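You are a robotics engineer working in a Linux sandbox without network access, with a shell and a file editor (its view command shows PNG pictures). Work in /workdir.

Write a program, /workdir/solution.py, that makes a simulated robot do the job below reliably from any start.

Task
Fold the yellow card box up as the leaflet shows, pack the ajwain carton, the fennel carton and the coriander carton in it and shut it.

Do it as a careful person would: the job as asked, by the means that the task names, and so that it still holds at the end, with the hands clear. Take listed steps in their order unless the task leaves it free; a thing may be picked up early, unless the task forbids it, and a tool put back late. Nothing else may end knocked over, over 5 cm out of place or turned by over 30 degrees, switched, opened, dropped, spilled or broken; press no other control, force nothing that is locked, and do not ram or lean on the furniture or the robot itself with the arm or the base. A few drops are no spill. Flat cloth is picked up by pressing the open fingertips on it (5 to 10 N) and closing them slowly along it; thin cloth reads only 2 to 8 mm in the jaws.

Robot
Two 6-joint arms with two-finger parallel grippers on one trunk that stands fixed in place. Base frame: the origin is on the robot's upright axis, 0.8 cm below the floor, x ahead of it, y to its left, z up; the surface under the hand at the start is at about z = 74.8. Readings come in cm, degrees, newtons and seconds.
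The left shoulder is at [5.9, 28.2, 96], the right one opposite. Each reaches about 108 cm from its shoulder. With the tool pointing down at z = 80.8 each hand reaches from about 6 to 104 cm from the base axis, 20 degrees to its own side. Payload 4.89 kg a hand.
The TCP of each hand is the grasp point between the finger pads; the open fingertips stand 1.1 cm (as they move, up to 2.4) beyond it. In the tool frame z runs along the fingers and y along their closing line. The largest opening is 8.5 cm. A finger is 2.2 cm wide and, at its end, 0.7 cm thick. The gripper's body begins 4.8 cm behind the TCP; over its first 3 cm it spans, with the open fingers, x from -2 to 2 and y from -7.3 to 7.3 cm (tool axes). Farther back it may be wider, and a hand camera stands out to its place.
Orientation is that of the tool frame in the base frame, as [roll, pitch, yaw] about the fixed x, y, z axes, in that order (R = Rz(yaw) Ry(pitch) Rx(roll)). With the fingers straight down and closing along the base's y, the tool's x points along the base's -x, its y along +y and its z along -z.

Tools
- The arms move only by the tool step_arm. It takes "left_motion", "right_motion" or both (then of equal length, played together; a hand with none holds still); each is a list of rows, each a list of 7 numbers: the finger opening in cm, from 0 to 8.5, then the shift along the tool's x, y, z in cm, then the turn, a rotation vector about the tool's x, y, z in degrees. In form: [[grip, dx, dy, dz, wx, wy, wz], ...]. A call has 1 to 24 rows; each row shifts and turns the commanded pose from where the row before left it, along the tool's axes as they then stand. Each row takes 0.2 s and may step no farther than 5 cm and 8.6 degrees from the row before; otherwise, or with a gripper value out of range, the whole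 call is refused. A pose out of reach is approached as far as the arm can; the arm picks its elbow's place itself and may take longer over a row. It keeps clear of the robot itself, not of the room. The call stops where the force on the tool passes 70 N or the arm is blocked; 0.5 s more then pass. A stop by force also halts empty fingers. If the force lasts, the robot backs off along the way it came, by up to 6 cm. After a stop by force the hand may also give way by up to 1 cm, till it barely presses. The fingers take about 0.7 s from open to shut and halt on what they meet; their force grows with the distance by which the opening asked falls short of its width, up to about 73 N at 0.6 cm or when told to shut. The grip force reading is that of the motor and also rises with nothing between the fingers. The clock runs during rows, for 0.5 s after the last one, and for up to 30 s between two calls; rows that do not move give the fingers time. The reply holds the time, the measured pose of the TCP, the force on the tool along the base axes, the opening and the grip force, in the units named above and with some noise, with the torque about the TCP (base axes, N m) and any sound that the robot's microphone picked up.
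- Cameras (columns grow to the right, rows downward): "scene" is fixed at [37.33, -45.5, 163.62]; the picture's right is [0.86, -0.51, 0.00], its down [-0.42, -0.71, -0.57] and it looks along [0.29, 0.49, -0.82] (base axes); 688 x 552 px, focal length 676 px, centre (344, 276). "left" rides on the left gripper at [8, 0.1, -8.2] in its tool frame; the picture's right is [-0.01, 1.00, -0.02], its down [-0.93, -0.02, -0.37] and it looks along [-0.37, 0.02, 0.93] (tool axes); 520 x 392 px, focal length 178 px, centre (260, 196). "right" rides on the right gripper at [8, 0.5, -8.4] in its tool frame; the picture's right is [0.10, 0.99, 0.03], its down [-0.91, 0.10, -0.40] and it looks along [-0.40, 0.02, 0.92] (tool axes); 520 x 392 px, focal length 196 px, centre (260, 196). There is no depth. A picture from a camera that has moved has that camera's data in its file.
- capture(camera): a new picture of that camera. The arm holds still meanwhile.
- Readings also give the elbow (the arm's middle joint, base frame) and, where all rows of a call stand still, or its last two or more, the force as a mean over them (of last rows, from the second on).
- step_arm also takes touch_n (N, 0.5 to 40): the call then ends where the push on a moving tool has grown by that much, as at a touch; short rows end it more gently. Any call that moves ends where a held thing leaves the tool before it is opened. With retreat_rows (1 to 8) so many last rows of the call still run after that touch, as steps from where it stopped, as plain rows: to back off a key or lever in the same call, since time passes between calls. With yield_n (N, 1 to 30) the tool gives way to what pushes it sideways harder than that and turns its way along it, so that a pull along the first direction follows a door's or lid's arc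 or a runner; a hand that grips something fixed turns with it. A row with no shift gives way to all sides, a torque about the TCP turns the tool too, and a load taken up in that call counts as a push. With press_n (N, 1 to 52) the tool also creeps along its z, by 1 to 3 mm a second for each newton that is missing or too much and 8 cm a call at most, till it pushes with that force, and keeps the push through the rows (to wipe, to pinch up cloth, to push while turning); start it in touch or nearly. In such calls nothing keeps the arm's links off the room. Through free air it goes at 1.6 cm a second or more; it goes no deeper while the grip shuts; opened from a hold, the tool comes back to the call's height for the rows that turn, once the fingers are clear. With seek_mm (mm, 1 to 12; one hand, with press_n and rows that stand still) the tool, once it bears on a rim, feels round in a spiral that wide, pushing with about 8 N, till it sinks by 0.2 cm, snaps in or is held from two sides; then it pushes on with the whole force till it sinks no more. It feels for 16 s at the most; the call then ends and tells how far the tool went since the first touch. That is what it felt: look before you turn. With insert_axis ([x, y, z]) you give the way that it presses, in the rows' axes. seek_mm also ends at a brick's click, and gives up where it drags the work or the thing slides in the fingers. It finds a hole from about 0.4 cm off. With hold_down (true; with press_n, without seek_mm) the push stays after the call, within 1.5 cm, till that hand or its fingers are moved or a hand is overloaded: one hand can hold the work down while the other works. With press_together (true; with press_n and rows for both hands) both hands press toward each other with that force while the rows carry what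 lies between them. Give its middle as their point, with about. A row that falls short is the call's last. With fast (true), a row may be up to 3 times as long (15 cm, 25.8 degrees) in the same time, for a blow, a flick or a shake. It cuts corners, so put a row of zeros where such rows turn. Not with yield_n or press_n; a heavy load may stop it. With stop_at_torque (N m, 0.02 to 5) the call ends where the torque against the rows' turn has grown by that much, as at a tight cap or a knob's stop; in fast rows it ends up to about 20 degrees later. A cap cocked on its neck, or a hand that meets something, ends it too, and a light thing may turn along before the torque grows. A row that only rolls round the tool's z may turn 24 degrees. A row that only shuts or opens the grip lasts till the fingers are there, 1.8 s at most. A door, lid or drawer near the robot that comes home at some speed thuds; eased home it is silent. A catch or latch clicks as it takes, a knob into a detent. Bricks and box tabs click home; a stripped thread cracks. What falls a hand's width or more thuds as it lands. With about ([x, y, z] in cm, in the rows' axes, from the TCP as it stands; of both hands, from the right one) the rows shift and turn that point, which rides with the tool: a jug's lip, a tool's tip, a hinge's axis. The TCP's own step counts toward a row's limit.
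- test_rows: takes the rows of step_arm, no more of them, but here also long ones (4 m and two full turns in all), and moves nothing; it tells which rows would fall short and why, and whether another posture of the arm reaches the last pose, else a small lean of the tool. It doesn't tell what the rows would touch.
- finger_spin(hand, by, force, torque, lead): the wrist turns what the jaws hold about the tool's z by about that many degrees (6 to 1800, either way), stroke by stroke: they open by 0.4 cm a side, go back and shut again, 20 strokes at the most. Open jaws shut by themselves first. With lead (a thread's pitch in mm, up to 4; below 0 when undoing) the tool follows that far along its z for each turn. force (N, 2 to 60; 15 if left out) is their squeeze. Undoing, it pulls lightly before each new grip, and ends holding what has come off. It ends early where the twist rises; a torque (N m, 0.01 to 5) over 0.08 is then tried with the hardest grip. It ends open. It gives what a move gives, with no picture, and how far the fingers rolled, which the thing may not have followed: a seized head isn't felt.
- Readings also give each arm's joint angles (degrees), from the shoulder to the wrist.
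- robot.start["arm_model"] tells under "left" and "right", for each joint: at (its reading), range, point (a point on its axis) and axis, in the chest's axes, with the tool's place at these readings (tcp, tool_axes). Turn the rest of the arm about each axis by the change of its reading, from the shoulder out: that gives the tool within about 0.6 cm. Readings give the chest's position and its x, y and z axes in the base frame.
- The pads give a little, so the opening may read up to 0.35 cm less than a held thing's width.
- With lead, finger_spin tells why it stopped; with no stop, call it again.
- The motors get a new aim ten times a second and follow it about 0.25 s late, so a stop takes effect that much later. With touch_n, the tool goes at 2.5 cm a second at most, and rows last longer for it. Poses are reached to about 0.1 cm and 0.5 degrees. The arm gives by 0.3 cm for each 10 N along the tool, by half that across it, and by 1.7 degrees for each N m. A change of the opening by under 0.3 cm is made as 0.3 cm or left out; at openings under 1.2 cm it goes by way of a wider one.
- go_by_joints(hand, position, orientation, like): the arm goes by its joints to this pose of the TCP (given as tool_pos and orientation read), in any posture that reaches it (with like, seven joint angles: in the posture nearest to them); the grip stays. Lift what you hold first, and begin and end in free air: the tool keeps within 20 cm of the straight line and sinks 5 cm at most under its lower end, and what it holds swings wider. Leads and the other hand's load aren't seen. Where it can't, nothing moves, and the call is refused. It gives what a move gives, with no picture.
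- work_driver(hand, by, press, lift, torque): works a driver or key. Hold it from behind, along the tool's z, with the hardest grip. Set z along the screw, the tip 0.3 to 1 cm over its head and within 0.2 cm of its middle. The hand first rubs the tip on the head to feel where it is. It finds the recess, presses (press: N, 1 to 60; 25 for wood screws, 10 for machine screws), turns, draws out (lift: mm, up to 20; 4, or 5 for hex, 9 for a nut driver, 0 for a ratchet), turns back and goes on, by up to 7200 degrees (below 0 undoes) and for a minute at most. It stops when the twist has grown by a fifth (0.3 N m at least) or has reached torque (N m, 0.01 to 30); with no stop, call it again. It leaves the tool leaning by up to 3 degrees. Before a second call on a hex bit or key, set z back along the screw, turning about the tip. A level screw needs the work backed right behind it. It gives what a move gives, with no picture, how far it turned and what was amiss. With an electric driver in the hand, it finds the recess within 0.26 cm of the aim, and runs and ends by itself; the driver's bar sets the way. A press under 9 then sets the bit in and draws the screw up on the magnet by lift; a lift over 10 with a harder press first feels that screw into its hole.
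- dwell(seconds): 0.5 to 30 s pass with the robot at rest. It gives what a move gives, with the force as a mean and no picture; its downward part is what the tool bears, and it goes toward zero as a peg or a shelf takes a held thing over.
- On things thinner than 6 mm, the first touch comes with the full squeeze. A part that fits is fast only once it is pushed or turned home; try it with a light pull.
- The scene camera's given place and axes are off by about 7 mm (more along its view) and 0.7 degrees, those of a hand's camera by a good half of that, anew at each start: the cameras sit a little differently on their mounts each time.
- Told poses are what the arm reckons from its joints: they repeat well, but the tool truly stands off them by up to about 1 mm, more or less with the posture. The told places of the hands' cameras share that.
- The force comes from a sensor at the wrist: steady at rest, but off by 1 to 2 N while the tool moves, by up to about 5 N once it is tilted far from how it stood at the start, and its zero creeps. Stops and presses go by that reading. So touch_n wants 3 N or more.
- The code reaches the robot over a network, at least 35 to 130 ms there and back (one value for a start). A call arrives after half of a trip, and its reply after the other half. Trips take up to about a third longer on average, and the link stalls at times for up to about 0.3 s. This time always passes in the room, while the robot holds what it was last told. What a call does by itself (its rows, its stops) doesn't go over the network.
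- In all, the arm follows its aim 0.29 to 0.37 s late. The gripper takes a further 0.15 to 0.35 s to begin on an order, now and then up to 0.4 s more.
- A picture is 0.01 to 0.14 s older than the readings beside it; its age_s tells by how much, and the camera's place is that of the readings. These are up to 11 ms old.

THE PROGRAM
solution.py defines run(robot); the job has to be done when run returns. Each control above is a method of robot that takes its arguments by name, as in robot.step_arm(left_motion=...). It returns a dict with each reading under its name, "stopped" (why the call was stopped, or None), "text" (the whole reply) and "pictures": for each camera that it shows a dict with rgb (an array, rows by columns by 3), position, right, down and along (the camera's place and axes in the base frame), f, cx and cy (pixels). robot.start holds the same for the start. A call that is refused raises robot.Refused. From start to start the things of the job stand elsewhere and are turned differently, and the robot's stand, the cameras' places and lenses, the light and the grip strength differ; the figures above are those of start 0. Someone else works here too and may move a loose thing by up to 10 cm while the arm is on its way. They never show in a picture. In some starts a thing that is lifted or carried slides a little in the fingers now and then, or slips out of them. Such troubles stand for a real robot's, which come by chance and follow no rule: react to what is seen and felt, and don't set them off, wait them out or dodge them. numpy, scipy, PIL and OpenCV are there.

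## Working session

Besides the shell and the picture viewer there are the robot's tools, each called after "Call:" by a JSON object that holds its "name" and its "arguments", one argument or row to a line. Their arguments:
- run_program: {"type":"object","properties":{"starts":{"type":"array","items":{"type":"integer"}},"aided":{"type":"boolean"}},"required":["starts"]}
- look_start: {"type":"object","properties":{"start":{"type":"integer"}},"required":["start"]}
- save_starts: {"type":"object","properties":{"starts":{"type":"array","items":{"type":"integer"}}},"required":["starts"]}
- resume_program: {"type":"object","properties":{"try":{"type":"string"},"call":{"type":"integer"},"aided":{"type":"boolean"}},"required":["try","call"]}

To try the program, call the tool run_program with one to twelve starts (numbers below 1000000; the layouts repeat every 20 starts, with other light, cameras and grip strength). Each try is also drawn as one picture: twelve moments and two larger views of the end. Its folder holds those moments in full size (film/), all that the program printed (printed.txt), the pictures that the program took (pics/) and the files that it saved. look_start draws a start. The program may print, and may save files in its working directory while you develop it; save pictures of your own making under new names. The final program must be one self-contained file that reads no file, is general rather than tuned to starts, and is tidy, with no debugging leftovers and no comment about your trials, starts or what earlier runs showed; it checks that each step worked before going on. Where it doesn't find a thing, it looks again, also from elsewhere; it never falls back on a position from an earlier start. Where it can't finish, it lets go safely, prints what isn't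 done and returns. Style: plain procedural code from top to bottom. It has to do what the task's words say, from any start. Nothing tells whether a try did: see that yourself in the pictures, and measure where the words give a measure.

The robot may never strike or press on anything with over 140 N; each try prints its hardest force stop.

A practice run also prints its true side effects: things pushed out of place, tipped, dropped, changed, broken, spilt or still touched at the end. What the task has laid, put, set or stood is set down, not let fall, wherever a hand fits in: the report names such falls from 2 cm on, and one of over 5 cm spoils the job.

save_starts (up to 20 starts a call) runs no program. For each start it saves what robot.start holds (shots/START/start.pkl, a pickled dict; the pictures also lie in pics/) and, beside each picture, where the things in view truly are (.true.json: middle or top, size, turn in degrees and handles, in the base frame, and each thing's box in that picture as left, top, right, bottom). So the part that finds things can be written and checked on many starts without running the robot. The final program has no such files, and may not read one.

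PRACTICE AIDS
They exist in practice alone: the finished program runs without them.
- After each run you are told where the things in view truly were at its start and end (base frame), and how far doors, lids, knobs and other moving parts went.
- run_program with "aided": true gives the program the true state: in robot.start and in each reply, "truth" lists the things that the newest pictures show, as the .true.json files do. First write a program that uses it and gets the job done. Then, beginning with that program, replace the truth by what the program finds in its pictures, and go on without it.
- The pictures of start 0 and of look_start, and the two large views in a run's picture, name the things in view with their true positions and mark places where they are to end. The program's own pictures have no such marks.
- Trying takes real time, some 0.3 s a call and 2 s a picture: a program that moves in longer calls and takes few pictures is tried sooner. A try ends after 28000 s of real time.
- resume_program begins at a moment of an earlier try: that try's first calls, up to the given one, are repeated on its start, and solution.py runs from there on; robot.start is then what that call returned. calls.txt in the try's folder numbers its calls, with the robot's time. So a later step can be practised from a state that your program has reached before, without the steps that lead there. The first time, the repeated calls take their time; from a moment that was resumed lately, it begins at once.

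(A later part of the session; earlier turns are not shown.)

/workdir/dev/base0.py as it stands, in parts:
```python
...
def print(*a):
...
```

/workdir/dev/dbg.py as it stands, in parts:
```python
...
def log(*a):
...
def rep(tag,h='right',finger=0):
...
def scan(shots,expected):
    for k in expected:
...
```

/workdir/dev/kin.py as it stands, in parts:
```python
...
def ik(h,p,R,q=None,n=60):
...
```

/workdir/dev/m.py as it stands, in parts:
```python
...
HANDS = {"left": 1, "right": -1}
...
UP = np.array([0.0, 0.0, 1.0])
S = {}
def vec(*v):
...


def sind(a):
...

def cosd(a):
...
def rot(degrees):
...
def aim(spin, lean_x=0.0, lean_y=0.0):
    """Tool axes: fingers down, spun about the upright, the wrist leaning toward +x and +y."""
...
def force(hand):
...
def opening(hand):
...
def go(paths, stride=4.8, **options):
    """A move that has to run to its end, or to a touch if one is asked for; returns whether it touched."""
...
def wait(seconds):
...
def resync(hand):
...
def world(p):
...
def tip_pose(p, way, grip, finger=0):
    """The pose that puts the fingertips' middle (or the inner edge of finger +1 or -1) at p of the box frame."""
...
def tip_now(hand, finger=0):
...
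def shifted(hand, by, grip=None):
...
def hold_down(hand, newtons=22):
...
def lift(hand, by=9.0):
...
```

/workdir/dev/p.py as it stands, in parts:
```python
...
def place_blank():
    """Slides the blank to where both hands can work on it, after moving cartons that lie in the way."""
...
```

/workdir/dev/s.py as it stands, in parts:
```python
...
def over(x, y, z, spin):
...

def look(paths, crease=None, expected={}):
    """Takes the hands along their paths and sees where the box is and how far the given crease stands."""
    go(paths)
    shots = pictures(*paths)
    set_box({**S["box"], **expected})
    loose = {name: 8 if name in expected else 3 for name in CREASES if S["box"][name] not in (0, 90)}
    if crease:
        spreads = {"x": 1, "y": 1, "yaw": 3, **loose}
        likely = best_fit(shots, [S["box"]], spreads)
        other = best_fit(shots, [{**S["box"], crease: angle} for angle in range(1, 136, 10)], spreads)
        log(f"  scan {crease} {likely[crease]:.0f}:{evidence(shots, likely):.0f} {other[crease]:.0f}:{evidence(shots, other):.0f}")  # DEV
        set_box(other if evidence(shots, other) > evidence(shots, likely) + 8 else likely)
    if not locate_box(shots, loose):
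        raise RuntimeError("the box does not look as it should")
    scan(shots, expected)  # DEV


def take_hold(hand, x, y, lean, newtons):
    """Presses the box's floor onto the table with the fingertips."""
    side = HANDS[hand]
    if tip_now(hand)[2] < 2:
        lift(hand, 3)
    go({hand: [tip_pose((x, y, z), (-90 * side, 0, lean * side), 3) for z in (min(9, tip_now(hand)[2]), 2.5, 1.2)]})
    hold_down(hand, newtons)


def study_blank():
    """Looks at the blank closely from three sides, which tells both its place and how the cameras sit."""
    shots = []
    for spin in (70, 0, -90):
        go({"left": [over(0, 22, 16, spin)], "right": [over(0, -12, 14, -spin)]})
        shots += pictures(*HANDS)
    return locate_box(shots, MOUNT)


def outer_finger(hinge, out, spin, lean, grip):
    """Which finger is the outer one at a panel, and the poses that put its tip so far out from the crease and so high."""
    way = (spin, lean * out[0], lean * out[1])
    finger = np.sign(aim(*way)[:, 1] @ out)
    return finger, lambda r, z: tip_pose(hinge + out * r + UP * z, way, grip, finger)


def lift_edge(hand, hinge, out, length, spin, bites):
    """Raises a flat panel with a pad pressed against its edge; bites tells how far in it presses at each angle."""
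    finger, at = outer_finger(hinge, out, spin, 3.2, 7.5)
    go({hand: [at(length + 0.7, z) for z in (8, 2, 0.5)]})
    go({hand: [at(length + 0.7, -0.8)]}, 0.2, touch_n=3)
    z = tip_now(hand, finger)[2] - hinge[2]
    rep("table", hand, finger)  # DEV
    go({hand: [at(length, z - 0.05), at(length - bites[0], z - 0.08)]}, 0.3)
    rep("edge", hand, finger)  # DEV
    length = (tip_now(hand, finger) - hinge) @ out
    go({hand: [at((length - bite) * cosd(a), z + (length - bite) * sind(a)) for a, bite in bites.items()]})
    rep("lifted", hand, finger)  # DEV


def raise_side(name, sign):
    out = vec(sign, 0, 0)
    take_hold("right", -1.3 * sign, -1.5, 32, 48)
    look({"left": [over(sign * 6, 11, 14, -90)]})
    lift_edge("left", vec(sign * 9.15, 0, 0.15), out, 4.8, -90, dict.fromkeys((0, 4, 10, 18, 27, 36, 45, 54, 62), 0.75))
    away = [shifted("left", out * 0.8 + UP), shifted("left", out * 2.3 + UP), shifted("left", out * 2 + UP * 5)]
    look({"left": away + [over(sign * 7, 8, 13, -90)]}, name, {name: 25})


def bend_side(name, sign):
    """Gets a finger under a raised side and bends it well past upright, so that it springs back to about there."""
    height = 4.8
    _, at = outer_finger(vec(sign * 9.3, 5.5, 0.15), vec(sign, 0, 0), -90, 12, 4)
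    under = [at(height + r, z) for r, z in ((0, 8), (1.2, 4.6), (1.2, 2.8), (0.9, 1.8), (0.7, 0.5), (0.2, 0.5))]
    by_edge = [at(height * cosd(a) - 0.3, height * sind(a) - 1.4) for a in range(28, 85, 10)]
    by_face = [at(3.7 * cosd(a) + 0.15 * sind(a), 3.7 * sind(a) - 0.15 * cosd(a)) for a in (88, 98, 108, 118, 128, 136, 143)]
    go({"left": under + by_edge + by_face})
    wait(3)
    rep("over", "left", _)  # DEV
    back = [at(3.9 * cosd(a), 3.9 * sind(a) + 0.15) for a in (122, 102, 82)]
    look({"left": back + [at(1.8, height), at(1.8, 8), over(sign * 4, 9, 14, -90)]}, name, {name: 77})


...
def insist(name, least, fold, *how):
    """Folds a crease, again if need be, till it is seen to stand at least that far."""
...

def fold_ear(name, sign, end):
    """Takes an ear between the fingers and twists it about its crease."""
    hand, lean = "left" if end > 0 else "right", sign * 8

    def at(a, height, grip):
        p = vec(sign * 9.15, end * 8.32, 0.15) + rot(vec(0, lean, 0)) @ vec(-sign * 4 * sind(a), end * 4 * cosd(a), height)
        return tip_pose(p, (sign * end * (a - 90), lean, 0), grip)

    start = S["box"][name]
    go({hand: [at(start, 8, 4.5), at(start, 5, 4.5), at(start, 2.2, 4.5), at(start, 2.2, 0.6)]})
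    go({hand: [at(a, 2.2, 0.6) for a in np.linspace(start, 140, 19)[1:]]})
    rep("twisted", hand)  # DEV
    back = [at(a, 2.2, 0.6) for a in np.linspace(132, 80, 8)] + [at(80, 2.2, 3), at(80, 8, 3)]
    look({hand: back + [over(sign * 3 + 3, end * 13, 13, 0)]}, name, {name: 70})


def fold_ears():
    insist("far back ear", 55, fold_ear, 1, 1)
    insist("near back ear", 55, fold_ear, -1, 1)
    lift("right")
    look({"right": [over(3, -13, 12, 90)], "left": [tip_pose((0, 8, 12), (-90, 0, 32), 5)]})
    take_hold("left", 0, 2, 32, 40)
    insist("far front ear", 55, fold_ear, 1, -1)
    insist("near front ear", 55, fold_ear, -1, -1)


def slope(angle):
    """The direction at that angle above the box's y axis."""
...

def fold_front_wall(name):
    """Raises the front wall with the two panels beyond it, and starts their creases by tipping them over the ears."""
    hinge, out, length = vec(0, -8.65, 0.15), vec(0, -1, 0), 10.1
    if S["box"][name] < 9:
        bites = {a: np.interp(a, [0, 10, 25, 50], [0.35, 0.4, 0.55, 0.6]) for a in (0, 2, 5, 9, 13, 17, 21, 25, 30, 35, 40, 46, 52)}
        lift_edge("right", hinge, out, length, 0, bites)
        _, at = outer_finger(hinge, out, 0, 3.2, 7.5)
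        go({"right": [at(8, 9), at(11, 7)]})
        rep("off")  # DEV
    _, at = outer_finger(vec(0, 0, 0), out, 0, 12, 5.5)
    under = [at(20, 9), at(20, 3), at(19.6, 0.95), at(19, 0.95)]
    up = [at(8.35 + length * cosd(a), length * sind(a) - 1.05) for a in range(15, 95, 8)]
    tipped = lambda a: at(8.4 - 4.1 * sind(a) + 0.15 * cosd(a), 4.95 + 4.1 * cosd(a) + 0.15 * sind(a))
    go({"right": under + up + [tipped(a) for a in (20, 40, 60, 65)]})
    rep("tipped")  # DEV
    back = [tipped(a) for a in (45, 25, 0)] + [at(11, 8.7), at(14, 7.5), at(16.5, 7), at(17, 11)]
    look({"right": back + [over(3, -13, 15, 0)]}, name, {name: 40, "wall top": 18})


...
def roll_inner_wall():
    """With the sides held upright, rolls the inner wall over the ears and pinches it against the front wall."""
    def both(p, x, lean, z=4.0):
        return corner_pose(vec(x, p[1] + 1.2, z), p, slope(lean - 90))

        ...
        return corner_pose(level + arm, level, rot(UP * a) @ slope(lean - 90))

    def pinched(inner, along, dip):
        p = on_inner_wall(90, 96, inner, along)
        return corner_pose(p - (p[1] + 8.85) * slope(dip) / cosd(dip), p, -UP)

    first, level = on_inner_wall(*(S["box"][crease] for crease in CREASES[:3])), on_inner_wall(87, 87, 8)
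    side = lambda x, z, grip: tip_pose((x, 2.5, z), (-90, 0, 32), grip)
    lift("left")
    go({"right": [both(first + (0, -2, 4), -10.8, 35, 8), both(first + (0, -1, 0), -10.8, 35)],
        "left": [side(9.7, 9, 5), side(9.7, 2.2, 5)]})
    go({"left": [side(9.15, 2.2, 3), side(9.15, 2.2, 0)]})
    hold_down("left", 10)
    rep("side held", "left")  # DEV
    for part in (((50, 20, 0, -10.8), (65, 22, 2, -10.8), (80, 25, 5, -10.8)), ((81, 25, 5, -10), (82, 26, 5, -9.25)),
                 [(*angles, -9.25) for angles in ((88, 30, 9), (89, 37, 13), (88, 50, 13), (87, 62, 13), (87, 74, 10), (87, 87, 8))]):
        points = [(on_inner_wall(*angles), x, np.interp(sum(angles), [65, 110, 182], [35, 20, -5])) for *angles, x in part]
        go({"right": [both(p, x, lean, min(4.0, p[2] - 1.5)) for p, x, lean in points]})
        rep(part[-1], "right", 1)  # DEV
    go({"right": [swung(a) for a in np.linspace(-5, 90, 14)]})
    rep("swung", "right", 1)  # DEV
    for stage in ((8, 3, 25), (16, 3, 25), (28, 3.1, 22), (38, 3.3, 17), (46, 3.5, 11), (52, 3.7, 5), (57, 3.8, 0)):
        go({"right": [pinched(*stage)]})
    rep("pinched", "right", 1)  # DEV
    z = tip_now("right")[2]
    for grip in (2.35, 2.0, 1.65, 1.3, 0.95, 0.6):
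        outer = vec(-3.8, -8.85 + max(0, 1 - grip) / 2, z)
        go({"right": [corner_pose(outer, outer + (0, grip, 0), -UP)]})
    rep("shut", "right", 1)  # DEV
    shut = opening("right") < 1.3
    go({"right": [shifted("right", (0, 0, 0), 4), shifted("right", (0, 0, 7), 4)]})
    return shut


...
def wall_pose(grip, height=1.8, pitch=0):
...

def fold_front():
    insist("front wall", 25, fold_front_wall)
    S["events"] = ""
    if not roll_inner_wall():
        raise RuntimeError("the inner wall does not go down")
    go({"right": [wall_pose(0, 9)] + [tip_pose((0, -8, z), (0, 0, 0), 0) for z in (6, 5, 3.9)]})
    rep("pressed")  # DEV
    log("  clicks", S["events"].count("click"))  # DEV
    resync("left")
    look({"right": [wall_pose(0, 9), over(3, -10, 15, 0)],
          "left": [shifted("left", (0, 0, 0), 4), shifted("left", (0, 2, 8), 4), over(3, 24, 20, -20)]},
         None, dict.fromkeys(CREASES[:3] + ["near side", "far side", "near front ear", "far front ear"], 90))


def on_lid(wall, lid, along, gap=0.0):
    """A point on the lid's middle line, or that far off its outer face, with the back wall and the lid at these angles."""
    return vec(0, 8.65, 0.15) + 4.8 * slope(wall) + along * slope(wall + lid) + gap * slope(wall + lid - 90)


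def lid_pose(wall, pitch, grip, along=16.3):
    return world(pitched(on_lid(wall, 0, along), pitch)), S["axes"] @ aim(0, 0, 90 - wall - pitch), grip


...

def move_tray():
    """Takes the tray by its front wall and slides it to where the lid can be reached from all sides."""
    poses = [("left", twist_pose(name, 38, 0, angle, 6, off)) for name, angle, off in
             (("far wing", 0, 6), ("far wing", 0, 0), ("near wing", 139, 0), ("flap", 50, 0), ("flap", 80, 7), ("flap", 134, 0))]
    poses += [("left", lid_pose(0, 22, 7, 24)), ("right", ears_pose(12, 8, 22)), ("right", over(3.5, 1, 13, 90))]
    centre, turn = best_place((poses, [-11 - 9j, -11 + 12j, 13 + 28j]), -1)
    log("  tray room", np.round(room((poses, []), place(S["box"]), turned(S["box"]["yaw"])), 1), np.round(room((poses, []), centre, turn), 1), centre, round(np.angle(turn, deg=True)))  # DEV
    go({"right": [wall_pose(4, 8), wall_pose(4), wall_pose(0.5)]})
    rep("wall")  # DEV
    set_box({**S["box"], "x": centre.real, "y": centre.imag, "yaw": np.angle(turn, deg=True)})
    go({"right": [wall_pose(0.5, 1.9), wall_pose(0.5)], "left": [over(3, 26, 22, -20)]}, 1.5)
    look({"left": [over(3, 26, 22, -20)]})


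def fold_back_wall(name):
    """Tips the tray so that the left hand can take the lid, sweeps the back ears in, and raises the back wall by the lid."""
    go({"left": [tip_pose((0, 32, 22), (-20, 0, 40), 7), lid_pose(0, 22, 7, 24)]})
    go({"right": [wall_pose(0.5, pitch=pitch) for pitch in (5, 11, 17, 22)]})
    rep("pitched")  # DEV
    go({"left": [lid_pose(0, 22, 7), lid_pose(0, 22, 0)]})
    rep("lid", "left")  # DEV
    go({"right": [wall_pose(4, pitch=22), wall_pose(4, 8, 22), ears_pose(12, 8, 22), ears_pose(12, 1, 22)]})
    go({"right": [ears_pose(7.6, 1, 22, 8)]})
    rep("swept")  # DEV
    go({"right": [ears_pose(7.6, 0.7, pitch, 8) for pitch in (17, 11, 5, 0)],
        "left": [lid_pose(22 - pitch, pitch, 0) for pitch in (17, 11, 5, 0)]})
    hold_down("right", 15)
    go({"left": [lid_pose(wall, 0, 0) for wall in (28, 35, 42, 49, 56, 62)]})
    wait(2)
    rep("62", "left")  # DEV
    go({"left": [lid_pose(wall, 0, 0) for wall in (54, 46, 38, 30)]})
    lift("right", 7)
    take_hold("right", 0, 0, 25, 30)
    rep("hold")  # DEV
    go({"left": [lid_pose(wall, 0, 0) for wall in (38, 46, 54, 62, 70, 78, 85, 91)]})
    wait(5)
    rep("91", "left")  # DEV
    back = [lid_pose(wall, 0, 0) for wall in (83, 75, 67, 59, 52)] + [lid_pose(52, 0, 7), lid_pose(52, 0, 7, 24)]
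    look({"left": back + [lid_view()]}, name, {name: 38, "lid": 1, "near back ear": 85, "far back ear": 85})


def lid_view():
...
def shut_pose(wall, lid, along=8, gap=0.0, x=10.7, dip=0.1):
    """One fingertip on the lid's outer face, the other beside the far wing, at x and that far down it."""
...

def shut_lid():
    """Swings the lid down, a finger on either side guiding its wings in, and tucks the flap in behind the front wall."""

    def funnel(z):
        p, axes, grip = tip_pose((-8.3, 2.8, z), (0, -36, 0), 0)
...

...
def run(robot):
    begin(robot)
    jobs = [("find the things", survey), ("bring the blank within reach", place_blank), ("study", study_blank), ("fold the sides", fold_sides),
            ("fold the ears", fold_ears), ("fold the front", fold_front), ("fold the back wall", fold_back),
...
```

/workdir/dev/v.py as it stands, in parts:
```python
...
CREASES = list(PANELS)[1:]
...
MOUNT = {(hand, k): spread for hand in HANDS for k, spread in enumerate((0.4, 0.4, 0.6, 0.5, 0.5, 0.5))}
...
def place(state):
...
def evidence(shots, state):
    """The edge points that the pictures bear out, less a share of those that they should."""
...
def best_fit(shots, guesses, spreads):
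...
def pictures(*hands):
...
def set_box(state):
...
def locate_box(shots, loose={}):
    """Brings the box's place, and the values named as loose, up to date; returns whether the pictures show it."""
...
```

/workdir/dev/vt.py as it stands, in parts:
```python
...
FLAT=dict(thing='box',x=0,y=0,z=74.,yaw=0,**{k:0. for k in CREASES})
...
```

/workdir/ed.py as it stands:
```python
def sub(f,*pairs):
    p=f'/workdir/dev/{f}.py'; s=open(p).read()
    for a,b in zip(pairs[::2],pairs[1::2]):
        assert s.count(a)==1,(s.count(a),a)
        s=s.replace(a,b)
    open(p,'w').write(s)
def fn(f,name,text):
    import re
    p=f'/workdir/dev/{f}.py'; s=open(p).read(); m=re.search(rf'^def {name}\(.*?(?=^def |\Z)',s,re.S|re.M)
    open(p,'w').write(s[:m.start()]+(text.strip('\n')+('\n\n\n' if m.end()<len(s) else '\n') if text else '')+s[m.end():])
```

View /workdir/v/a.png

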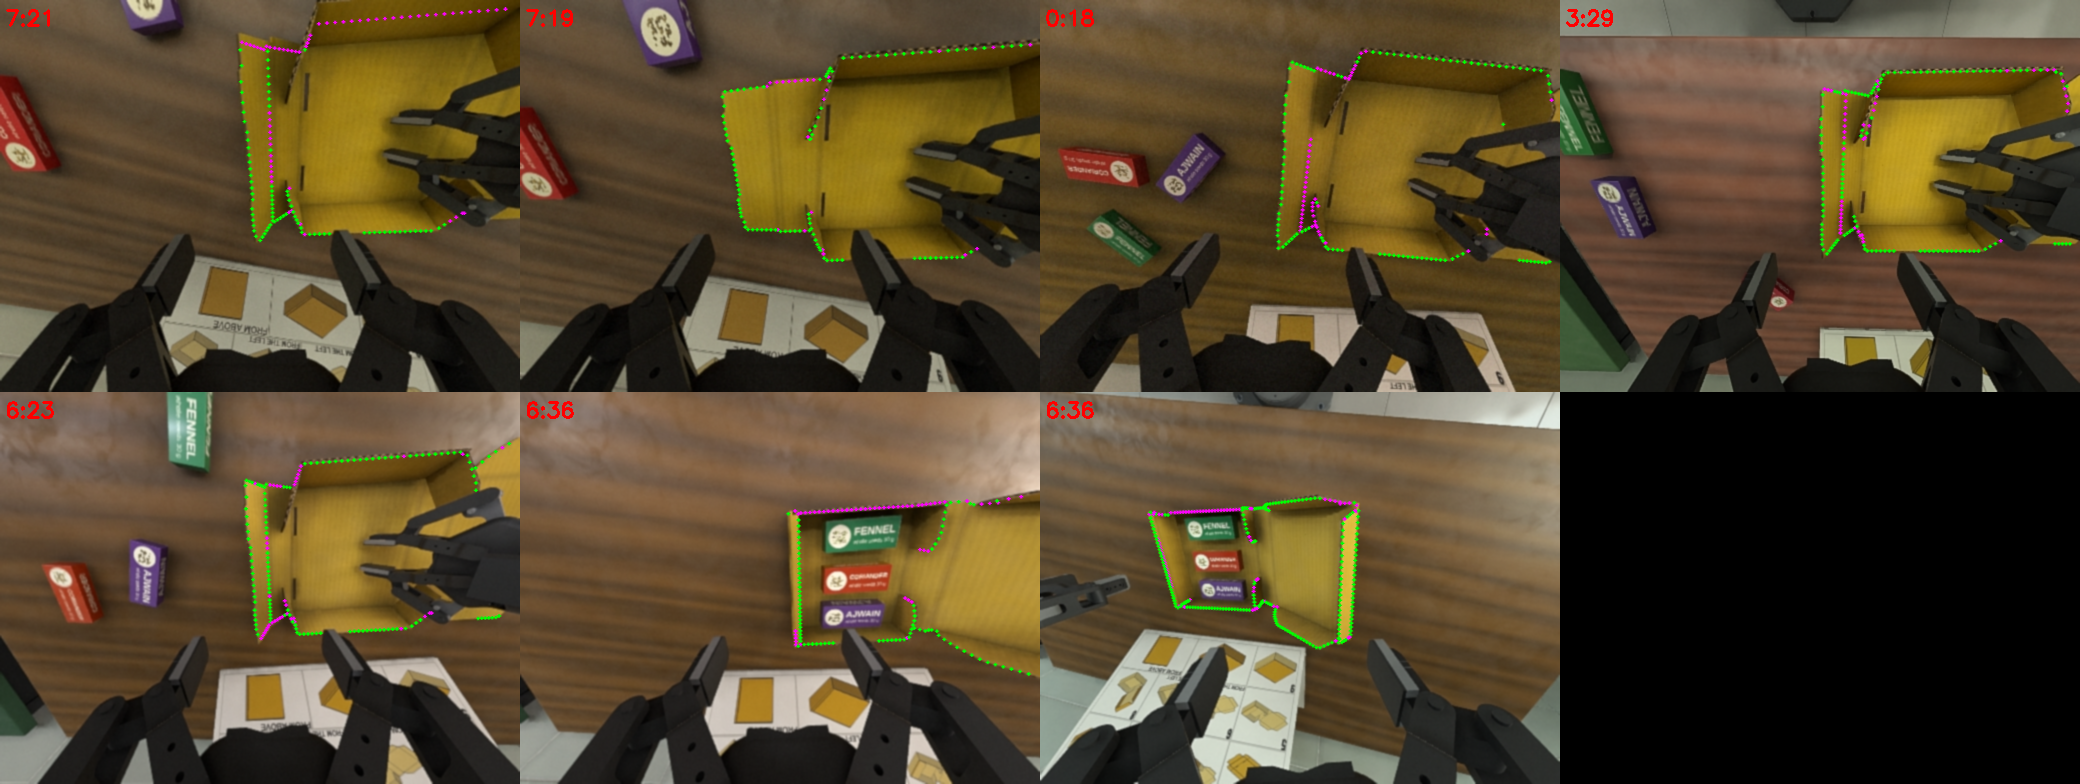

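```bash
cd /workdir && cp -r dev old/dev2 && python3 - <<'E'
from ed import *
fn('s','look','''
def look(paths, crease=None, expected={}):
    """Takes the hands along their paths and sees where the box is and whether the given crease stands as expected, or how else."""
    go(paths)
    shots = pictures(*paths)
    before = S["box"]
    moving = {name: 8 if name in expected else 3 for name in (*expected, "back wall", "lid") if {**before, **expected}[name] not in (0, 90)}
    loose = {**{name: 2 for name in CREASES if {**before, **expected}[name] not in (0, 90)}, **moving}
    guess = {**before, **expected}
    if crease:
        spreads = {"x": 1, "y": 1, "yaw": 3, **loose}
        likely = best_fit(shots, [guess], spreads)
        other = best_fit(shots, [{**before, crease: angle} for angle in range(1, 136, 10)], spreads)
        log(f"  scan {crease} {likely[crease]:.0f}:{evidence(shots, likely):.0f} {other[crease]:.0f}:{evidence(shots, other):.0f}")  # DEV
        if evidence(shots, other) > evidence(shots, likely) + 8:
            guess, likely = before, other
        guess = {**guess, **{key: likely[key] for key in ("x", "y", "yaw", *moving)}}
    set_box(guess)
    if not locate_box(shots, loose):
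        set_box(before)
        raise RuntimeError("the box does not look as it should")
    S["box"].update({name: max(0, S["box"][name]) if name in moving else guess[name] for name in CREASES})
    scan(shots, expected)  # DEV
''')
fn('s','take_hold','''
def take_hold(hand, x, y, lean, newtons):
    """Presses the box's floor onto the table with the fingertips, unless the hand does so already."""
    side = HANDS[hand]
    if np.linalg.norm(tip_now(hand) - (x, y, 0.8)) < 1.5 and force(hand)[2] > 10:
        return
    for low in HANDS:
        if tip_now(low)[2] < 2:
            lift(low, 3 if low == hand else 9)
    at = lambda z: tip_pose((x, y, z), (-90 * side, 0, lean * side), 3)
    go({hand: [at(min(9, tip_now(hand)[2])), at(2.5), at(1.2)]})
    hold_down(hand, newtons)
''')
fn('s','study_blank','''
def study_blank():
    """Looks at the blank closely from three sides, which tells both its place and how the cameras sit."""
    shots = []
    for spin in (70, 0, -90):
        go({"left": [over(0, 22, 16, spin)], "right": [over(0, -12, 14, -spin)]})
        shots += pictures(*HANDS)
    before = S["box"]
    if not locate_box(shots[-2:]) or abs(place(S["box"]) - place(before)) > 1 or not locate_box(shots, MOUNT):
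        raise RuntimeError("the blank is not where it was")


def lay_out():
    place_blank()
    study_blank()
''')
fn('s','outer_finger','''
def outer_finger(hinge, out, spin, lean, grip):
    """Which finger is the outer one at a panel, and the poses that put its tip so far out from the crease and so high."""
    finger = np.sign(aim(spin)[:, 1] @ out)
    return finger, lambda r, z, more=0: tip_pose(hinge + out * r + UP * z, (spin, *((lean + more) * out[:2])), grip, finger)
''')
sub('s','''    go({hand: [at((length - bite) * cosd(a), z + (length - bite) * sind(a)) for a, bite in bites.items()]})''',
'''    go({hand: [at((length - bite) * cosd(a), z + (length - bite) * sind(a), min(1.5 * a, scoop)) for a, bite in bites.items()]})''',
'def lift_edge(hand, hinge, out, length, spin, bites):','def lift_edge(hand, hinge, out, length, spin, scoop, bites):',
'''against its edge; bites tells how far in it presses at each angle."""''','''against its edge. On the way the pad leans back by scoop; bites tells
    how far in it presses at each angle."""''',
'4.8, -90, dict.fromkeys','4.8, -90, 10, dict.fromkeys',
'lift_edge("right", hinge, out, length, 0, bites)','lift_edge("right", hinge, out, length, 0, 16, bites)',
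'''        _, at = outer_finger(hinge, out, 0, 3.2, 7.5)
''','''        _, at = outer_finger(hinge, out, 0, 16, 7.5)
''',
'''    height = 4.8
    _, at = outer_finger(vec(sign * 9.3''','''    height = 4.8
    take_hold("right", -1.3 * sign, -1.5, 32, 48)
    finger, at = outer_finger(vec(sign * 9.3''',
'rep("over", "left", _)','rep("over", "left", finger)',
'''    start = S["box"][name]
    go({hand: [at(start, 8, 4.5)''','''    hold_for(hand)
    start = S["box"][name]
    go({hand: [at(start, 8, 4.5)''',
'''    hinge, out, length = vec(0, -8.65, 0.15), vec(0, -1, 0), 10.1
''','''    hinge, out, length = vec(0, -8.65, 0.15), vec(0, -1, 0), 10.1
    hold_for("right")
''',
'def fold_ear(name, sign, end):','''def hold_for(worker):
    """Has the other hand hold the box down, from the far end, while this one works at its own end."""
    holder, end = ("right", 1) if worker == "left" else ("left", -1)
    if tip_now(holder)[2] > 2:
        if tip_now(worker)[2] < 2:
            lift(worker)
        look({worker: [over(3, 13 * end, 12, -90 * end)], holder: [tip_pose((0, -8 * end, 12), (90 * end, 0, -32 * end), 5)]})
        take_hold(holder, 0, -2 * end, 32, 44)
        look({worker: [over(3, 13 * end, 12, -90 * end)]})


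def fold_ear(name, sign, end):''',
'vec(x, p[1] + 1.2, z)','vec(x, p[1] + 1.9, z)',
'np.linspace(-5, 90, 14)','np.linspace(-12, 90, 15)',
'''    lift("left")
    go({"right": [both(first''','''    go({"right": [both(first''',
'''    shut = opening("right") < 1.3
''','',
'''(0, 0, 7), 4)]})
    return shut
''','''(0, 0, 7), 4)]})
''',
'over(3, -13, 15, 0)]}, name','over(0, -13, 17, 0)]}, name',
)
fn('s','fold_ears','''
def fold_ears():
    for end, word in ((1, "back"), (-1, "front")):
        insist(f"far {word} ear", 55, fold_ear, 1, end)
        insist(f"near {word} ear", 55, fold_ear, -1, end)
''')
fn('s','fold_front','''
def fold_front():
    """Folds the front wall over the ears and presses on it till the inner wall's two tabs have clicked into the floor."""
    insist("front wall", 25, fold_front_wall)
    if tip_now("left")[2] < 2:
        lift("left")
    look({"right": [over(0, -13, 17, 45)], "left": [over(0, 17, 16, -90)]}, None, {name: S["box"][name] + 0.1 for name in CREASES[:2]})
    S["events"] = ""
    roll_inner_wall()
    for x in (0, -4, 3):
        if S["events"].count("click") < 2:
            go({"right": [tip_pose((x, -8, z), (0, 0, 0), 0) for z in (9, 6, 5, 3.9)]})
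            rep("pressed")  # DEV
            go({"right": [tip_pose((x, -8, 9), (0, 0, 0), 0)]})
    log("  clicks", S["events"].count("click"))  # DEV
    if "click" in S["events"]:
        S["box"].update(dict.fromkeys(CREASES[:3] + ["near side", "far side", "near front ear", "far front ear"], 90))
    resync("left")
    go({"left": [shifted("left", (0, 0, 0), 4), shifted("left", (0, 2, 8), 4)]})
    if "click" not in S["events"]:
        raise RuntimeError("the tabs of the inner wall do not click home")
''')
sub('s','''    move_tray()
    insist("back wall"''','''    look({"right": [over(3, -10, 15, 0)], "left": [over(3, 24, 20, -20)]})
    move_tray()
    insist("back wall"''',
'''    go({"right": [wall_pose(0.5, 1.9), wall_pose(0.5)], "left": [over(3, 26, 22, -20)]}, 1.5)
    look({"left": [over(3, 26, 22, -20)]})
''','''    go({"right": [wall_pose(0.5, 1.9), wall_pose(0.5)], "left": [lid_view()]}, 1.5)
    look({"left": [lid_view()]})
''',
'''    rep("wall")  # DEV
''','''    rep("wall")  # DEV
    if not 0.7 < opening("right") < 1.4:
        raise RuntimeError("the front wall is not between the fingers")
''',
'''    start = S["box"][name]
    go({"left": [at(start + 25''','''    take_hold("right", 0, 0, 25, 30)
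    start = S["box"][name]
    go({"left": [at(start + 25''')
fn('s','shut_lid','''
def swing_lid():
    """Swings the lid over till its wings are inside the sides, a finger on either side guiding them in."""

    def funnel(z):
        p, axes, grip = tip_pose((-8.3, 3.8, z), (0, -21, 0), 0)
        return p + 1.1 * axes[:, 0], axes, grip

    def swung(angle, *how, **finger):
        bent = max(np.interp(angle, [63, 74, 85, 98, 180], [0, 2, 5, 8, 90]), lid * 1.15)
        return shut_pose(angle - bent, bent, *how, **finger)

    wall, lid = S["box"]["back wall"], S["box"]["lid"]
    go({"right": [funnel(12.5), funnel(5.6)],
        "left": [tip_pose((0, 32, 27), (-45, 0, 20), 5), tip_pose((0, 34, 18), (-90, 0, 55), 5),
                 shut_pose(wall, lid, 21, 2.5), shut_pose(wall, lid, np.interp(wall + lid, [45, 70], [14, 8]), 2)]})
    hold_down("right", 36)
    wait(1)
    rep("hold")  # DEV
    raising = [swung(a, np.interp(a, [45, 74], [14, 8])) for a in np.linspace(wall + lid + 5, 112, 9)]
    guiding = [swung(a, x=x, dip=dip) for a, x, dip in ((114, 10.5, 1.1), (116, 10.2, 2.2), (118, 9.4, 2.2), (120, 8.6, 2.2))]
    for path in (raising[:3], raising[3:6], raising[6:], guiding):
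        go({"left": path})
        rep("swing", "left", -1); rep("")  # DEV
        if force("right")[2] < 12:
            raise RuntimeError("the box has slipped from under the hand")
    if go({"left": [swung(a, x=8.6, dip=2.2) for a in (128, 132, 136, 142, 147)]}, touch_n=14):
        raise RuntimeError("a wing does not go in")
    rep("57", "left", -1); rep("")  # DEV
    resync("right")
    go({"right": [shifted("right", (-1, 0, 2)), shifted("right", (-3, -5, 3))]})
    go({"left": [shut_pose(90, 60, x=10, dip=1.5), shut_pose(90, 64)], "right": [shifted("right", (-1, -8, 2))]})
    rep("64", "left", -1)  # DEV


def shut_lid():
    """Swings the lid down and tucks the flap in behind the front wall."""
    tuck = lambda y, z: tip_pose(vec(-3, y, z) - 0.7 * slope(50), (0, 0, -50), 0)
    look({"right": [over(0, -10, 15, 0)], "left": [lid_view()]})
    swing_lid()
    go({"right": [tuck(-12, 9), tuck(-9.5, 8)], "left": [shut_pose(90, 70)]})
    rep("70", "left", -1)  # DEV
    for y, z, lid in ((-6.6, 8, 73), (-6.9, 7.2, 77), (-7.2, 6.7, 81)):
        go({"right": [tuck(y, z)], "left": [shut_pose(90, lid)]})
        rep(lid, "left", -1)  # DEV
    go({"right": [tuck(-14, 10)]})
    go({"left": [shut_pose(90, lid) for lid in (84, 86, 88)]}, touch_n=15)
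    rep("88", "left", -1)  # DEV
    look({"left": [shifted("left", UP * 8), over(3, 20, 18, -90)], "right": [over(0, -14, 14, 90)]},
         "lid", dict.fromkeys(CREASES, 90) | {"lid": 89})
''')
sub('s','("bring the blank within reach", place_blank), ("study", study_blank)','("bring the blank within reach", place_blank), ("study", study_blank)')
E
./mk 9 039_start3 9
```

```text
['291 543.4 s dwell']
```

Call:
{"name": "resume_program", "arguments": {
  "try": "039_start3",
  "call": 291,
  "aided": true
}}

```text
start 3: the program ran to its end; ended at 587 s after 27 calls; force stops 0; side effects: none; picture: runs/041_start3/film.png
truly, at the start (base frame, cm): yellow card box middle [75.7, 17.5, 74.8], turned 4.0 degrees; ajwain carton middle [57.1, -14.6, 75.8], turned 77.0 degrees; yellow card box inside top [75.7, 17.6, 75.0], turned 4.0 degrees; fennel carton middle [68.4, -11.8, 75.8], turned -6.0 degrees; coriander carton middle [90.4, -15.9, 75.8], turned -146.0 degrees; yellow card box left back ear middle [63.5, 27.8, 74.8], turned to 0.0 degrees (shut 90.0, open 0.0); yellow card box left side middle [64.2, 16.8, 74.8], turned to 0.0 degrees (shut 90.0, open 0.0); yellow card box left front ear middle [64.9, 5.5, 74.8], turned to -0.0 degrees (shut 90.0, open 0.0); yellow card box left lid wing middle [63.8, 38.7, 74.8], turned to 0.0 degrees (shut 90.0, open 0.0); yellow card box inner wall middle [76.8, 1.0, 74.8], turned to 0.0 degrees (shut 90.0, open 0.0); yellow card box back wall middle [75.0, 28.5, 74.8], turned to -0.0 degrees (shut 90.0, open 0.0); yellow card box wall top middle [76.6, 3.7, 74.8], turned to -0.0 degrees (shut 90.0, open 0.0); yellow card box front wall middle [76.4, 6.4, 74.8], turned to -0.0 degrees (shut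 90.0, open 0.0); yellow card box lid middle [74.4, 39.1, 74.8], turned to 0.0 degrees (shut 90.0, open 0.0)
truly, at the end (base frame, cm): yellow card box middle [67.0, -5.0, 74.8], turned -25.0 degrees; ajwain carton middle [72.2, -7.0, 76.1], turned 63.0 degrees; yellow card box inside top [67.1, -4.8, 75.0], turned -25.0 degrees; fennel carton middle [61.3, -1.5, 76.1], turned 66.0 degrees; coriander carton middle [66.9, -4.1, 76.1], turned -115.0 degrees; yellow card box right side middle [75.3, -8.8, 77.2], turned to 89.6 degrees (shut 90.0, open 0.0); yellow card box lid flap middle [77.2, 17.2, 89.6], turned to 79.1 degrees (shut 90.0, open 0.0); yellow card box right back ear middle [76.4, 0.1, 77.2], turned to 85.4 degrees (shut 90.0, open 0.0); yellow card box right lid wing middle [82.7, 7.6, 84.4], turned to 78.7 degrees (shut 90.0, open 0.0); yellow card box left lid wing middle [65.9, 15.4, 84.3], turned to 64.1 degrees (shut 90.0, open 0.0); yellow card box wall top middle [63.5, -12.6, 79.6], turned to 91.7 degrees (shut 90.0, open 0.0); yellow card box back wall middle [71.4, 4.6, 76.3], turned to 38.3 degrees (shut 90.0, open 0.0); yellow card box inner wall middle [63.7, -12.2, 77.2], turned to 87.5 degrees (shut 90.0, open 0.0); yellow card box front wall middle [63.4, -12.9, 77.2], turned to 89.4 degrees (shut 90.0, open 0.0); yellow card box lid middle [74.9, 12.2, 82.8], turned to -0.2 degrees (shut 90.0, open 0.0); yellow card box left back ear middle [64.7, 5.3, 77.1], turned to 87.8 degrees (shut 90.0, open 0.0)
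truly, parts that move: yellow card box left back ear turns from 90 (shut) to 0 (open) degrees: 0 at the start, 0 to 90 on the way, 87.8 at the end; yellow card box left side turns from 90 (shut) to 0 (open) degrees: 0 at the start, 0 to 91.6 on the way, 91.6 at the end; yellow card box left front ear turns from 90 (shut) to 0 (open) degrees: -0 at the start, -0 to 89.6 on the way, 89.6 at the end; yellow card box left lid wing turns from 90 (shut) to 0 (open) degrees: 0 at the start, 0 to 79.5 on the way, 64.1 at the end; yellow card box inner wall turns from 90 (shut) to 0 (open) degrees: 0 at the start, 0 to 87.5 on the way, 87.5 at the end; yellow card box back wall turns from 90 (shut) to 0 (open) degrees: -0 at the start, -0 to 90.5 on the way, 38.3 at the end; yellow card box wall top turns from 90 (shut) to 0 (open) degrees: -0 at the start, -0 to 91.7 on the way, 91.7 at the end; yellow card box front wall turns from 90 (shut) to 0 (open) degrees: -0 at the start, -0 to 89.4 on the way, 89.4 at the end
```

```bash
cd /workdir && ./lg
```

```text
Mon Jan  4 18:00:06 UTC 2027
/workdir/runs/041_start3
== 9 shut the lid t=543.4
547 look1 box a0.65 at 74.1,6.9,13 err -0.1 -0.0 -0.0 -0.2
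555 hold r -9.06 3.85 4.80 g0.0 F-5,-2,34 fw=89 wt=92 iw=87 bw=33 f=79 fW=79 ns=90 nfe=90 nbe=86 nW=80 | 0.1 -0.0 0.1
557 swing l 3.55 17.41 12.71 g7.2 F-4,1,1 bw=58 l=2 fbe=87 nbe=88 | 0.3 0.0 0.0
557  r -9.03 3.87 4.79 g0.0 F-4,-2,35  | 0.3 0.0 0.0
558 swing l 3.55 11.01 12.05 g7.2 F-2,1,0 bw=81 l=4 fs=90 | 0.3 0.0 0.0
558  r -9.02 3.87 4.79 g0.0 F-4,-3,36  | 0.3 0.0 0.0
560 swing l 3.52 6.88 11.90 g7.3 F-1,5,3 bw=86 nW=73 | -0.8 -2.1 -13.8
560  r -9.00 3.86 4.78 g0.0 F-4,-5,33  | -0.8 -2.1 -13.8
562 swing l 3.75 5.85 11.46 g5.7 F0,2,1 nW=68 | -1.6 -2.9 -20.7
562  r -9.06 3.97 4.73 g0.0 F-4,-1,35  | -1.6 -2.9 -20.7
564 57 l 3.60 3.19 9.08 g5.7 F0,4,3 bw=90 l=1 fbe=90 nW=58 | -2.8 -4.2 -30.8
564  r -9.03 3.92 4.69 g0.0 F-4,-3,34  | -2.8 -4.2 -30.8
568 64 l 3.54 2.55 8.16 g7.2 F-1,1,1 bw=64 fbe=88 | -8.8 -9.1 -35.5
570 70 l 3.52 2.28 7.55 g7.2 F-1,0,1  | -9.0 -9.4 -36.8
571 73 l 3.55 2.13 7.27 g7.2 F-1,0,0  | -9.1 -9.5 -37.1
572 77 l 3.54 2.08 6.87 g7.2 F-1,0,0  | -9.2 -9.6 -37.5
572 81 l 3.58 2.01 6.46 g7.2 F-1,1,0  | -9.2 -9.7 -38.1
575 88 l 3.50 1.83 5.72 g7.2 F-1,0,1 bw=61 nW=64 | -9.5 -10.0 -38.6
  scan lid 84:-33 82:-30
579 look2 box a0.21 at 71.7,10.6,-6 err 4.7 15.6 -0.0 18.8 l86/-0
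FAIL RuntimeError('the box does not look as it should') ['shut_lid:1293', 'look:884']
579 end l 3.05 19.99 18.06 g8.5 F-0,-0,0 bw=38 fbe=85 | -9.6 -10.0 -37.8
579 end r 0.08 -14.04 11.97 g8.5 F-1,0,0  | -9.6 -10.0 -37.8
```

```bash
cd /workdir && ls runs/041_start3/film runs/041_start3/pics; cat dev/kin.py | head -60
```

```text
runs/041_start3/film:
00_542s.png
01_542s.png
02_572s.png
03_572s.png
04_572s.png
05_572s.png
06_587s.png
07_587s.png
08_587s.png
09_587s.png
10_587s.png
11_587s.png

runs/041_start3/pics:
340_right.json
340_right.png
341_left.json
341_left.png
361_left.json
361_left.png
362_right.json
362_right.png
363_left.json
363_left.png
364_right.json
364_right.png
365_scene.json
365_scene.png
import numpy as np,pickle
from scipy.spatial.transform import Rotation as Rot
D0=pickle.load(open('/workdir/shots/0/start.pkl','rb'))
AM=D0['arm_model']; CH=np.array([0,0,96.])
def fk(h,q):
    m=AM[h]; R=np.eye(3); t=np.zeros(3); P=[];A=[]
    for i in range(7):
        p=np.array(m['point'][i]); a=np.array(m['axis'][i])
        P.append(R@p+t+CH); A.append(R@a)
        Ri=Rot.from_rotvec(a*np.radians(q[i]-m['at'][i])).as_matrix()
        t=t+R@(p-Ri@p); R=R@Ri
    return R@m['tcp']+t+CH, R@np.array(m['tool_axes']).T,np.array(P),np.array(A)
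def ik(h,p,R,q=None,n=60):
    q=np.array(AM[h]['at'] if q is None else q,float); rg=np.array(AM[h]['range'])
    for _ in range(n):
        x,Rx,P,A=fk(h,q)
        e=np.r_[p-x,20*Rot.from_matrix(R@Rx.T).as_rotvec()]
        if np.linalg.norm(e)<0.02: break
        J=np.vstack([np.cross(A,x-P).T,20*A.T])
        dq=np.degrees(J.T@np.linalg.solve(J@J.T+0.5*np.eye(6),e))
        q=np.clip(q+dq/max(1,abs(dq).max()/15),rg[:,0],rg[:,1])
    return q,np.linalg.norm(e)
def ext(g): return np.interp(g,[0,2,4,6,8.5],[2.37,2.39,2.21,1.88,1.07])
def hand_spheres(g):
    e=ext(g); s=[]
    for k in(1,-1):
        s+=[[0,k*(g/2+.3),e-.8,.9],[0,k*(g/2+.6),e-2.7,1.2],[0,k*(g/2+1.8),e-4.8,1.6],[0,k*(g/4+3.8),e/2-6,1.4],[0,k*5.8,-7-g/5,1.4],[0,k*(1+g/4),-5,2]]
    s+=[[0,0,-9.5,4.2],[0,0,-13,4],[0,0,-17,4],[0,0,-21,4.2],[0,0,-26,4.6],[8.3,0,-9.3,2.8],[-5,0,-9,1.8]]
    return np.array(s)
def spheres(h,q,g):
    x,R,P,A=fk(h,q); s=hand_spheres(g); s[:,:3]=s[:,:3]@R.T+x
    out=[s]
    w3=x-24.2*R[:,2]; lat=(P[5]-P[4]); lat/=np.linalg.norm(lat); f=(w3-P[5])/10
    for a,b,r in ((w3,P[5]-2*f,4.5),(P[5],P[4]-2*lat,4.5),(P[4],P[3],4.5),(P[3],P[3]+13*lat,6.5),(P[3]+13*lat,P[1],6)):
        n=int(np.linalg.norm(b-a)/3)+2
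        out.append(np.c_[np.linspace(a,b,n),np.full(n,r)])
    return np.vstack(out)
def gap(a,b):
    d=np.linalg.norm(a[:,None,:3]-b[None,:,:3],axis=2)-a[:,None,3]-b[None,:,3]
    i=np.unravel_index(d.argmin(),d.shape); return d.min(),i
if __name__=='__main__':
    D=np.diag([-1.,1,-1])
    for lean in (0,15,30,45):
        R=Rot.from_euler('x',lean,degrees=True).as_matrix()@Rot.from_euler('z',90,degrees=True).as_matrix()@D
        row=[]
        for x in (50,60,70,80,90):
            q=None
            for y in range(-10,80,2):
                q,e=ik('right',np.array([x,y,77.]),R,q)
                if e>0.1 or q[3]<15: break
            row.append((x,y-2))
        print(lean,row)
```

View /workdir/runs/041_start3/film.png

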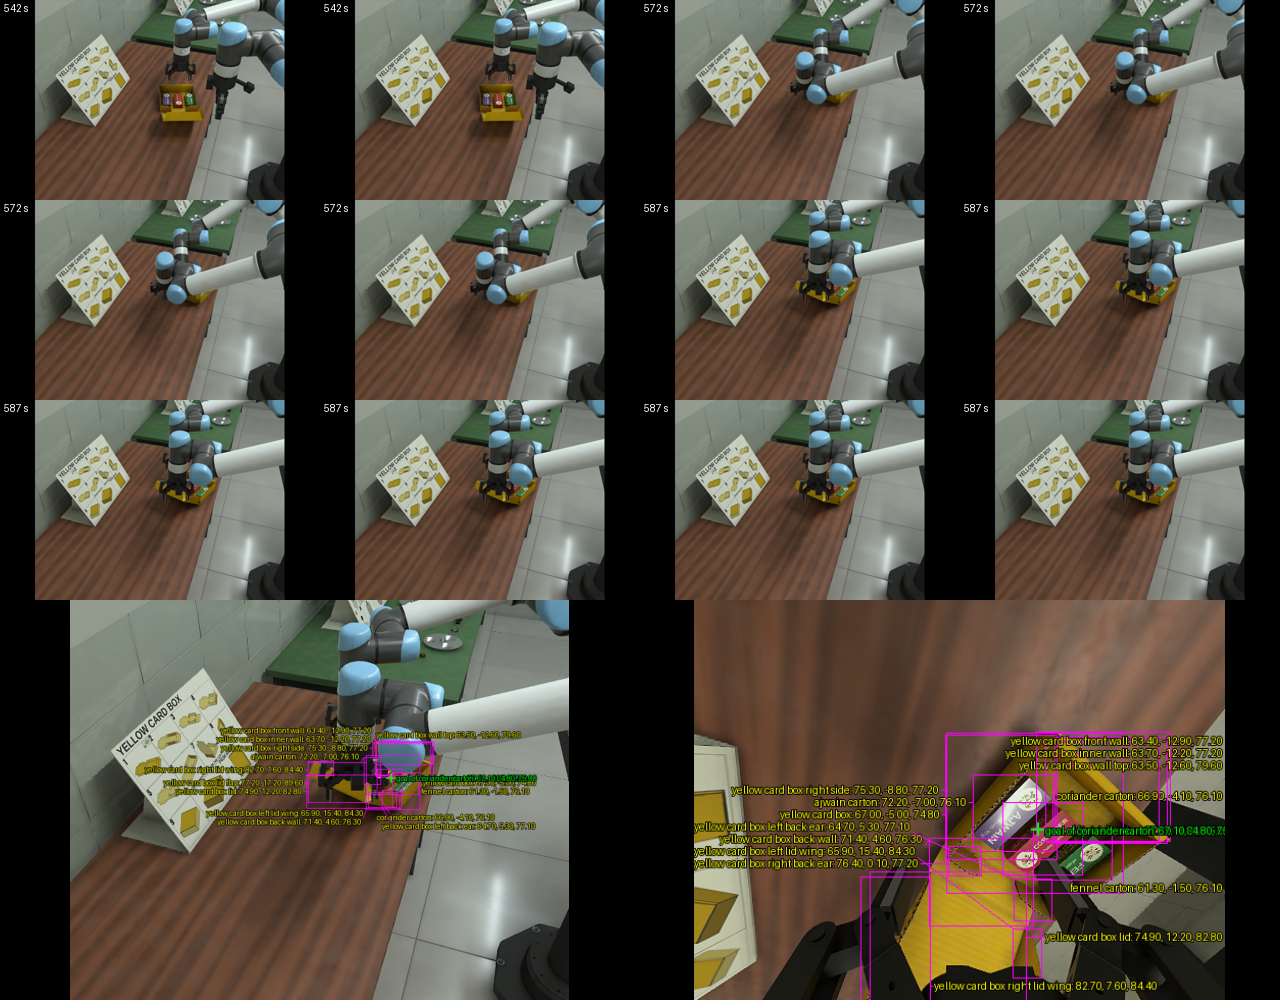

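```bash
cd /workdir; for d in runs/036_*; do echo $d $(grep -i -m2 "drag\|slid\|push" $d/log.txt | cut -c1-110); done; cat dev/q.py
python3 - <<'E'
import sys; sys.path.insert(0,'/workdir/dev')
exec(open('/workdir/dev/vt.py').read())
import kin
for bx,by,yaw in ((67,13,6),(73,7,12),(63,8,4)):
  set_box({**FLAT,'x':bx,'y':by,'yaw':yaw,'z':74.5})
  for spin in (0,180,-180):
    out=[]
    q=None
    for s in np.linspace(0,spin*.8,8): q,e=kin.ik('right',*tip_pose((-9,0,12),(s,0,0),6)[:2],q)
    for psi in (22,5):
        for th in (20,40,60,72):
            R=S['axes']@rot(vec(5,0,0))@aim(spin,-th,0); R=R@rot(vec(psi*(1 if spin else -1),0,0))
            q,e=kin.ik('right',world((-10,0.5,6)),R,q)
        out.append((q.round(),round(e,1),R[:,2].round(2)))
    print(bx,spin,out)
E
```

```text
runs/036_start12 29.6 dragged 0.0 l [0.11 7.2 0.32] g7.1 [ 0.7 -3. 9.3] | [ 0.2 -0.5 0.1] -1
runs/036_start17 32.9 dragged -3.0 l [0.18 6.97 0.34] g7.2 [ 3.3 -7.6 9.4] | [ 1.7 -5.9 0.2] -8
runs/036_start20 36.5 dragged -7.0 l [0.1 7.23 0.33] g7.1 [ 0.8 -2.4 9.1] | [ 0.1 -0.5 0.1] -8
runs/036_start24 27.9 dragged 22.0 l [0.13 7.18 0.26] g7.1 [-0.1 -1.8 8.8] | [ 1.6 -0.8 0.1] 37
runs/036_start27 30.4 dragged -12.0 l [0.21 7.24 0.25] g7.1 [ 1. -3.1 9.4] | [ 0.4 -0.7 0.2] -13
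runs/036_start28 31.4 dragged 23.0 l [0.05 7.13 0.29] g7.1 [-0.2 -7.6 9.6] | [ 3.7 -4.9 0.1] 58
runs/036_start3 26.7 dragged 9.0 l [0.07 7.26 0.27] g7.1 [-0. -2.2 9.8] | [ 0.1 -0.4 0.1] 8
runs/036_start30 34.3 dragged 10.0 l [0.04 7.26 0.25] g7.1 [ 0.9 -3.8 8.7] | [ 0. -1.2 0.1] 8
runs/036_start31 30.4 dragged -172.0 l [-0.13 7.45 0.3 ] g7.1 [ 0. 2.9 10.1] | [-0.1 0.6 0.1] -171
runs/036_start33 28.2 dragged -19.0 l [0.2 7.23 0.3 ] g7.1 [ 1.8 -3.5 8.4] | [ 0.7 -1.3 0.2] -21
runs/036_start35 30.8 dragged 1.0 l [0.04 7.2 0.3 ] g7.1 [ 1.4 -4.1 9.4] | [ 2.8 -1.3 0.2] 25
runs/036_start36 29.1 dragged 0.0 l [0.1 7.24 0.34] g7.1 [ 0.3 -3.3 10.5] | [ 0.1 -0.7 0.2] -1
import sys; sys.path.insert(0,'/workdir/dev')
exec(open('/workdir/dev/m.py').read())
import kin
np.set_printoptions(suppress=True,linewidth=200,precision=1)
def frame(x=68,y=11,yaw=-12,z=74.8): S['origin']=vec(x,y,z); S['axes']=rot(UP*yaw)
def sol(h,pose):
    q=None
    a=aim_of(pose[1])
    for k in np.linspace(.2,1,5): q,e=kin.ik(h,pose[0],aim(*(a*k)),q)
    return q,e
def chk(tag,l=None,r=None):
    out=[tag]; sp={}
    for h,p in (('left',l),('right',r)):
        if p is None: continue
        q,e=sol(h,p); s=kin.spheres(h,q,p[2]); sp[h]=s
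        out+=[h[0],np.delete(q,2).round(),f"e{e:.1f} low{(s[12:,2]-s[12:,3]).min()-S['origin'][2]:.1f} xmax{(s[:,0]+s[:,3]).max():.0f}"]
    if len(sp)==2: out.append(f"gap {kin.gap(sp['left'],sp['right'])[0]:.1f}")
    print(*out)
frame()
67 0 [(array([ 39.,  64.,   0., 101., 240.,  99.,  14.]), np.float64(0.0), array([ 0.84,  0.49, -0.25])), (array([ 46.,  63.,   0.,  96., 229., 122.,  18.]), np.float64(0.0), array([ 0.93,  0.21, -0.3 ]))]
67 180 [(array([  39.,   64.,    0.,  101.,  240.,   99., -166.]), np.float64(0.0), array([ 0.84,  0.49, -0.25])), (array([  46.,   63.,    0.,   96.,  229.,  122., -162.]), np.float64(0.0), array([ 0.93,  0.21, -0.3 ]))]
67 -180 [(array([ 39.,  64.,   0., 101., 240.,  99., 175.]), np.float64(6.6), array([ 0.84,  0.49, -0.25])), (array([ 46.,  63.,   0.,  96., 229., 122., 175.]), np.float64(8.0), array([ 0.93,  0.21, -0.3 ]))]
73 0 [(array([ 26.,  63.,   0., 104., 242.,  80.,   9.]), np.float64(0.0), array([ 0.78,  0.57, -0.25])), (array([ 34.,  62.,   0., 102., 236., 104.,  11.]), np.float64(0.0), array([ 0.9 ,  0.31, -0.3 ]))]
73 180 [(array([  26.,   63.,    0.,  104.,  242.,   80., -171.]), np.float64(0.0), array([ 0.78,  0.57, -0.25])), (array([  34.,   62.,    0.,  102.,  236.,  104., -169.]), np.float64(0.0), array([ 0.9 ,  0.31, -0.3 ]))]
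73 -180 [(array([ 26.,  63.,   0., 104., 242.,  80., 175.]), np.float64(4.9), array([ 0.78,  0.57, -0.25])), (array([ 34.,  62.,   0., 102., 236., 104., 175.]), np.float64(5.8), array([ 0.9 ,  0.31, -0.3 ]))]
63 0 [(array([ 39.,  62.,   0., 111., 248., 100.,  14.]), np.float64(0.0), array([ 0.85,  0.46, -0.25])), (array([ 47.,  61.,   0., 106., 236., 124.,  19.]), np.float64(0.0), array([ 0.94,  0.18, -0.3 ]))]
63 180 [(array([  39.,   62.,    0.,  111.,  248.,  100., -166.]), np.float64(0.0), array([ 0.85,  0.46, -0.25])), (array([  47.,   61.,    0.,  106.,  236.,  124., -161.]), np.float64(0.0), array([ 0.94,  0.18, -0.3 ]))]
63 -180 [(array([ 39.,  62.,   0., 111., 248., 100., 175.]), np.float64(6.8), array([ 0.85,  0.46, -0.25])), (array([ 47.,  61.,   0., 106., 236., 124., 175.]), np.float64(8.4), array([ 0.94,  0.18, -0.3 ]))]
```

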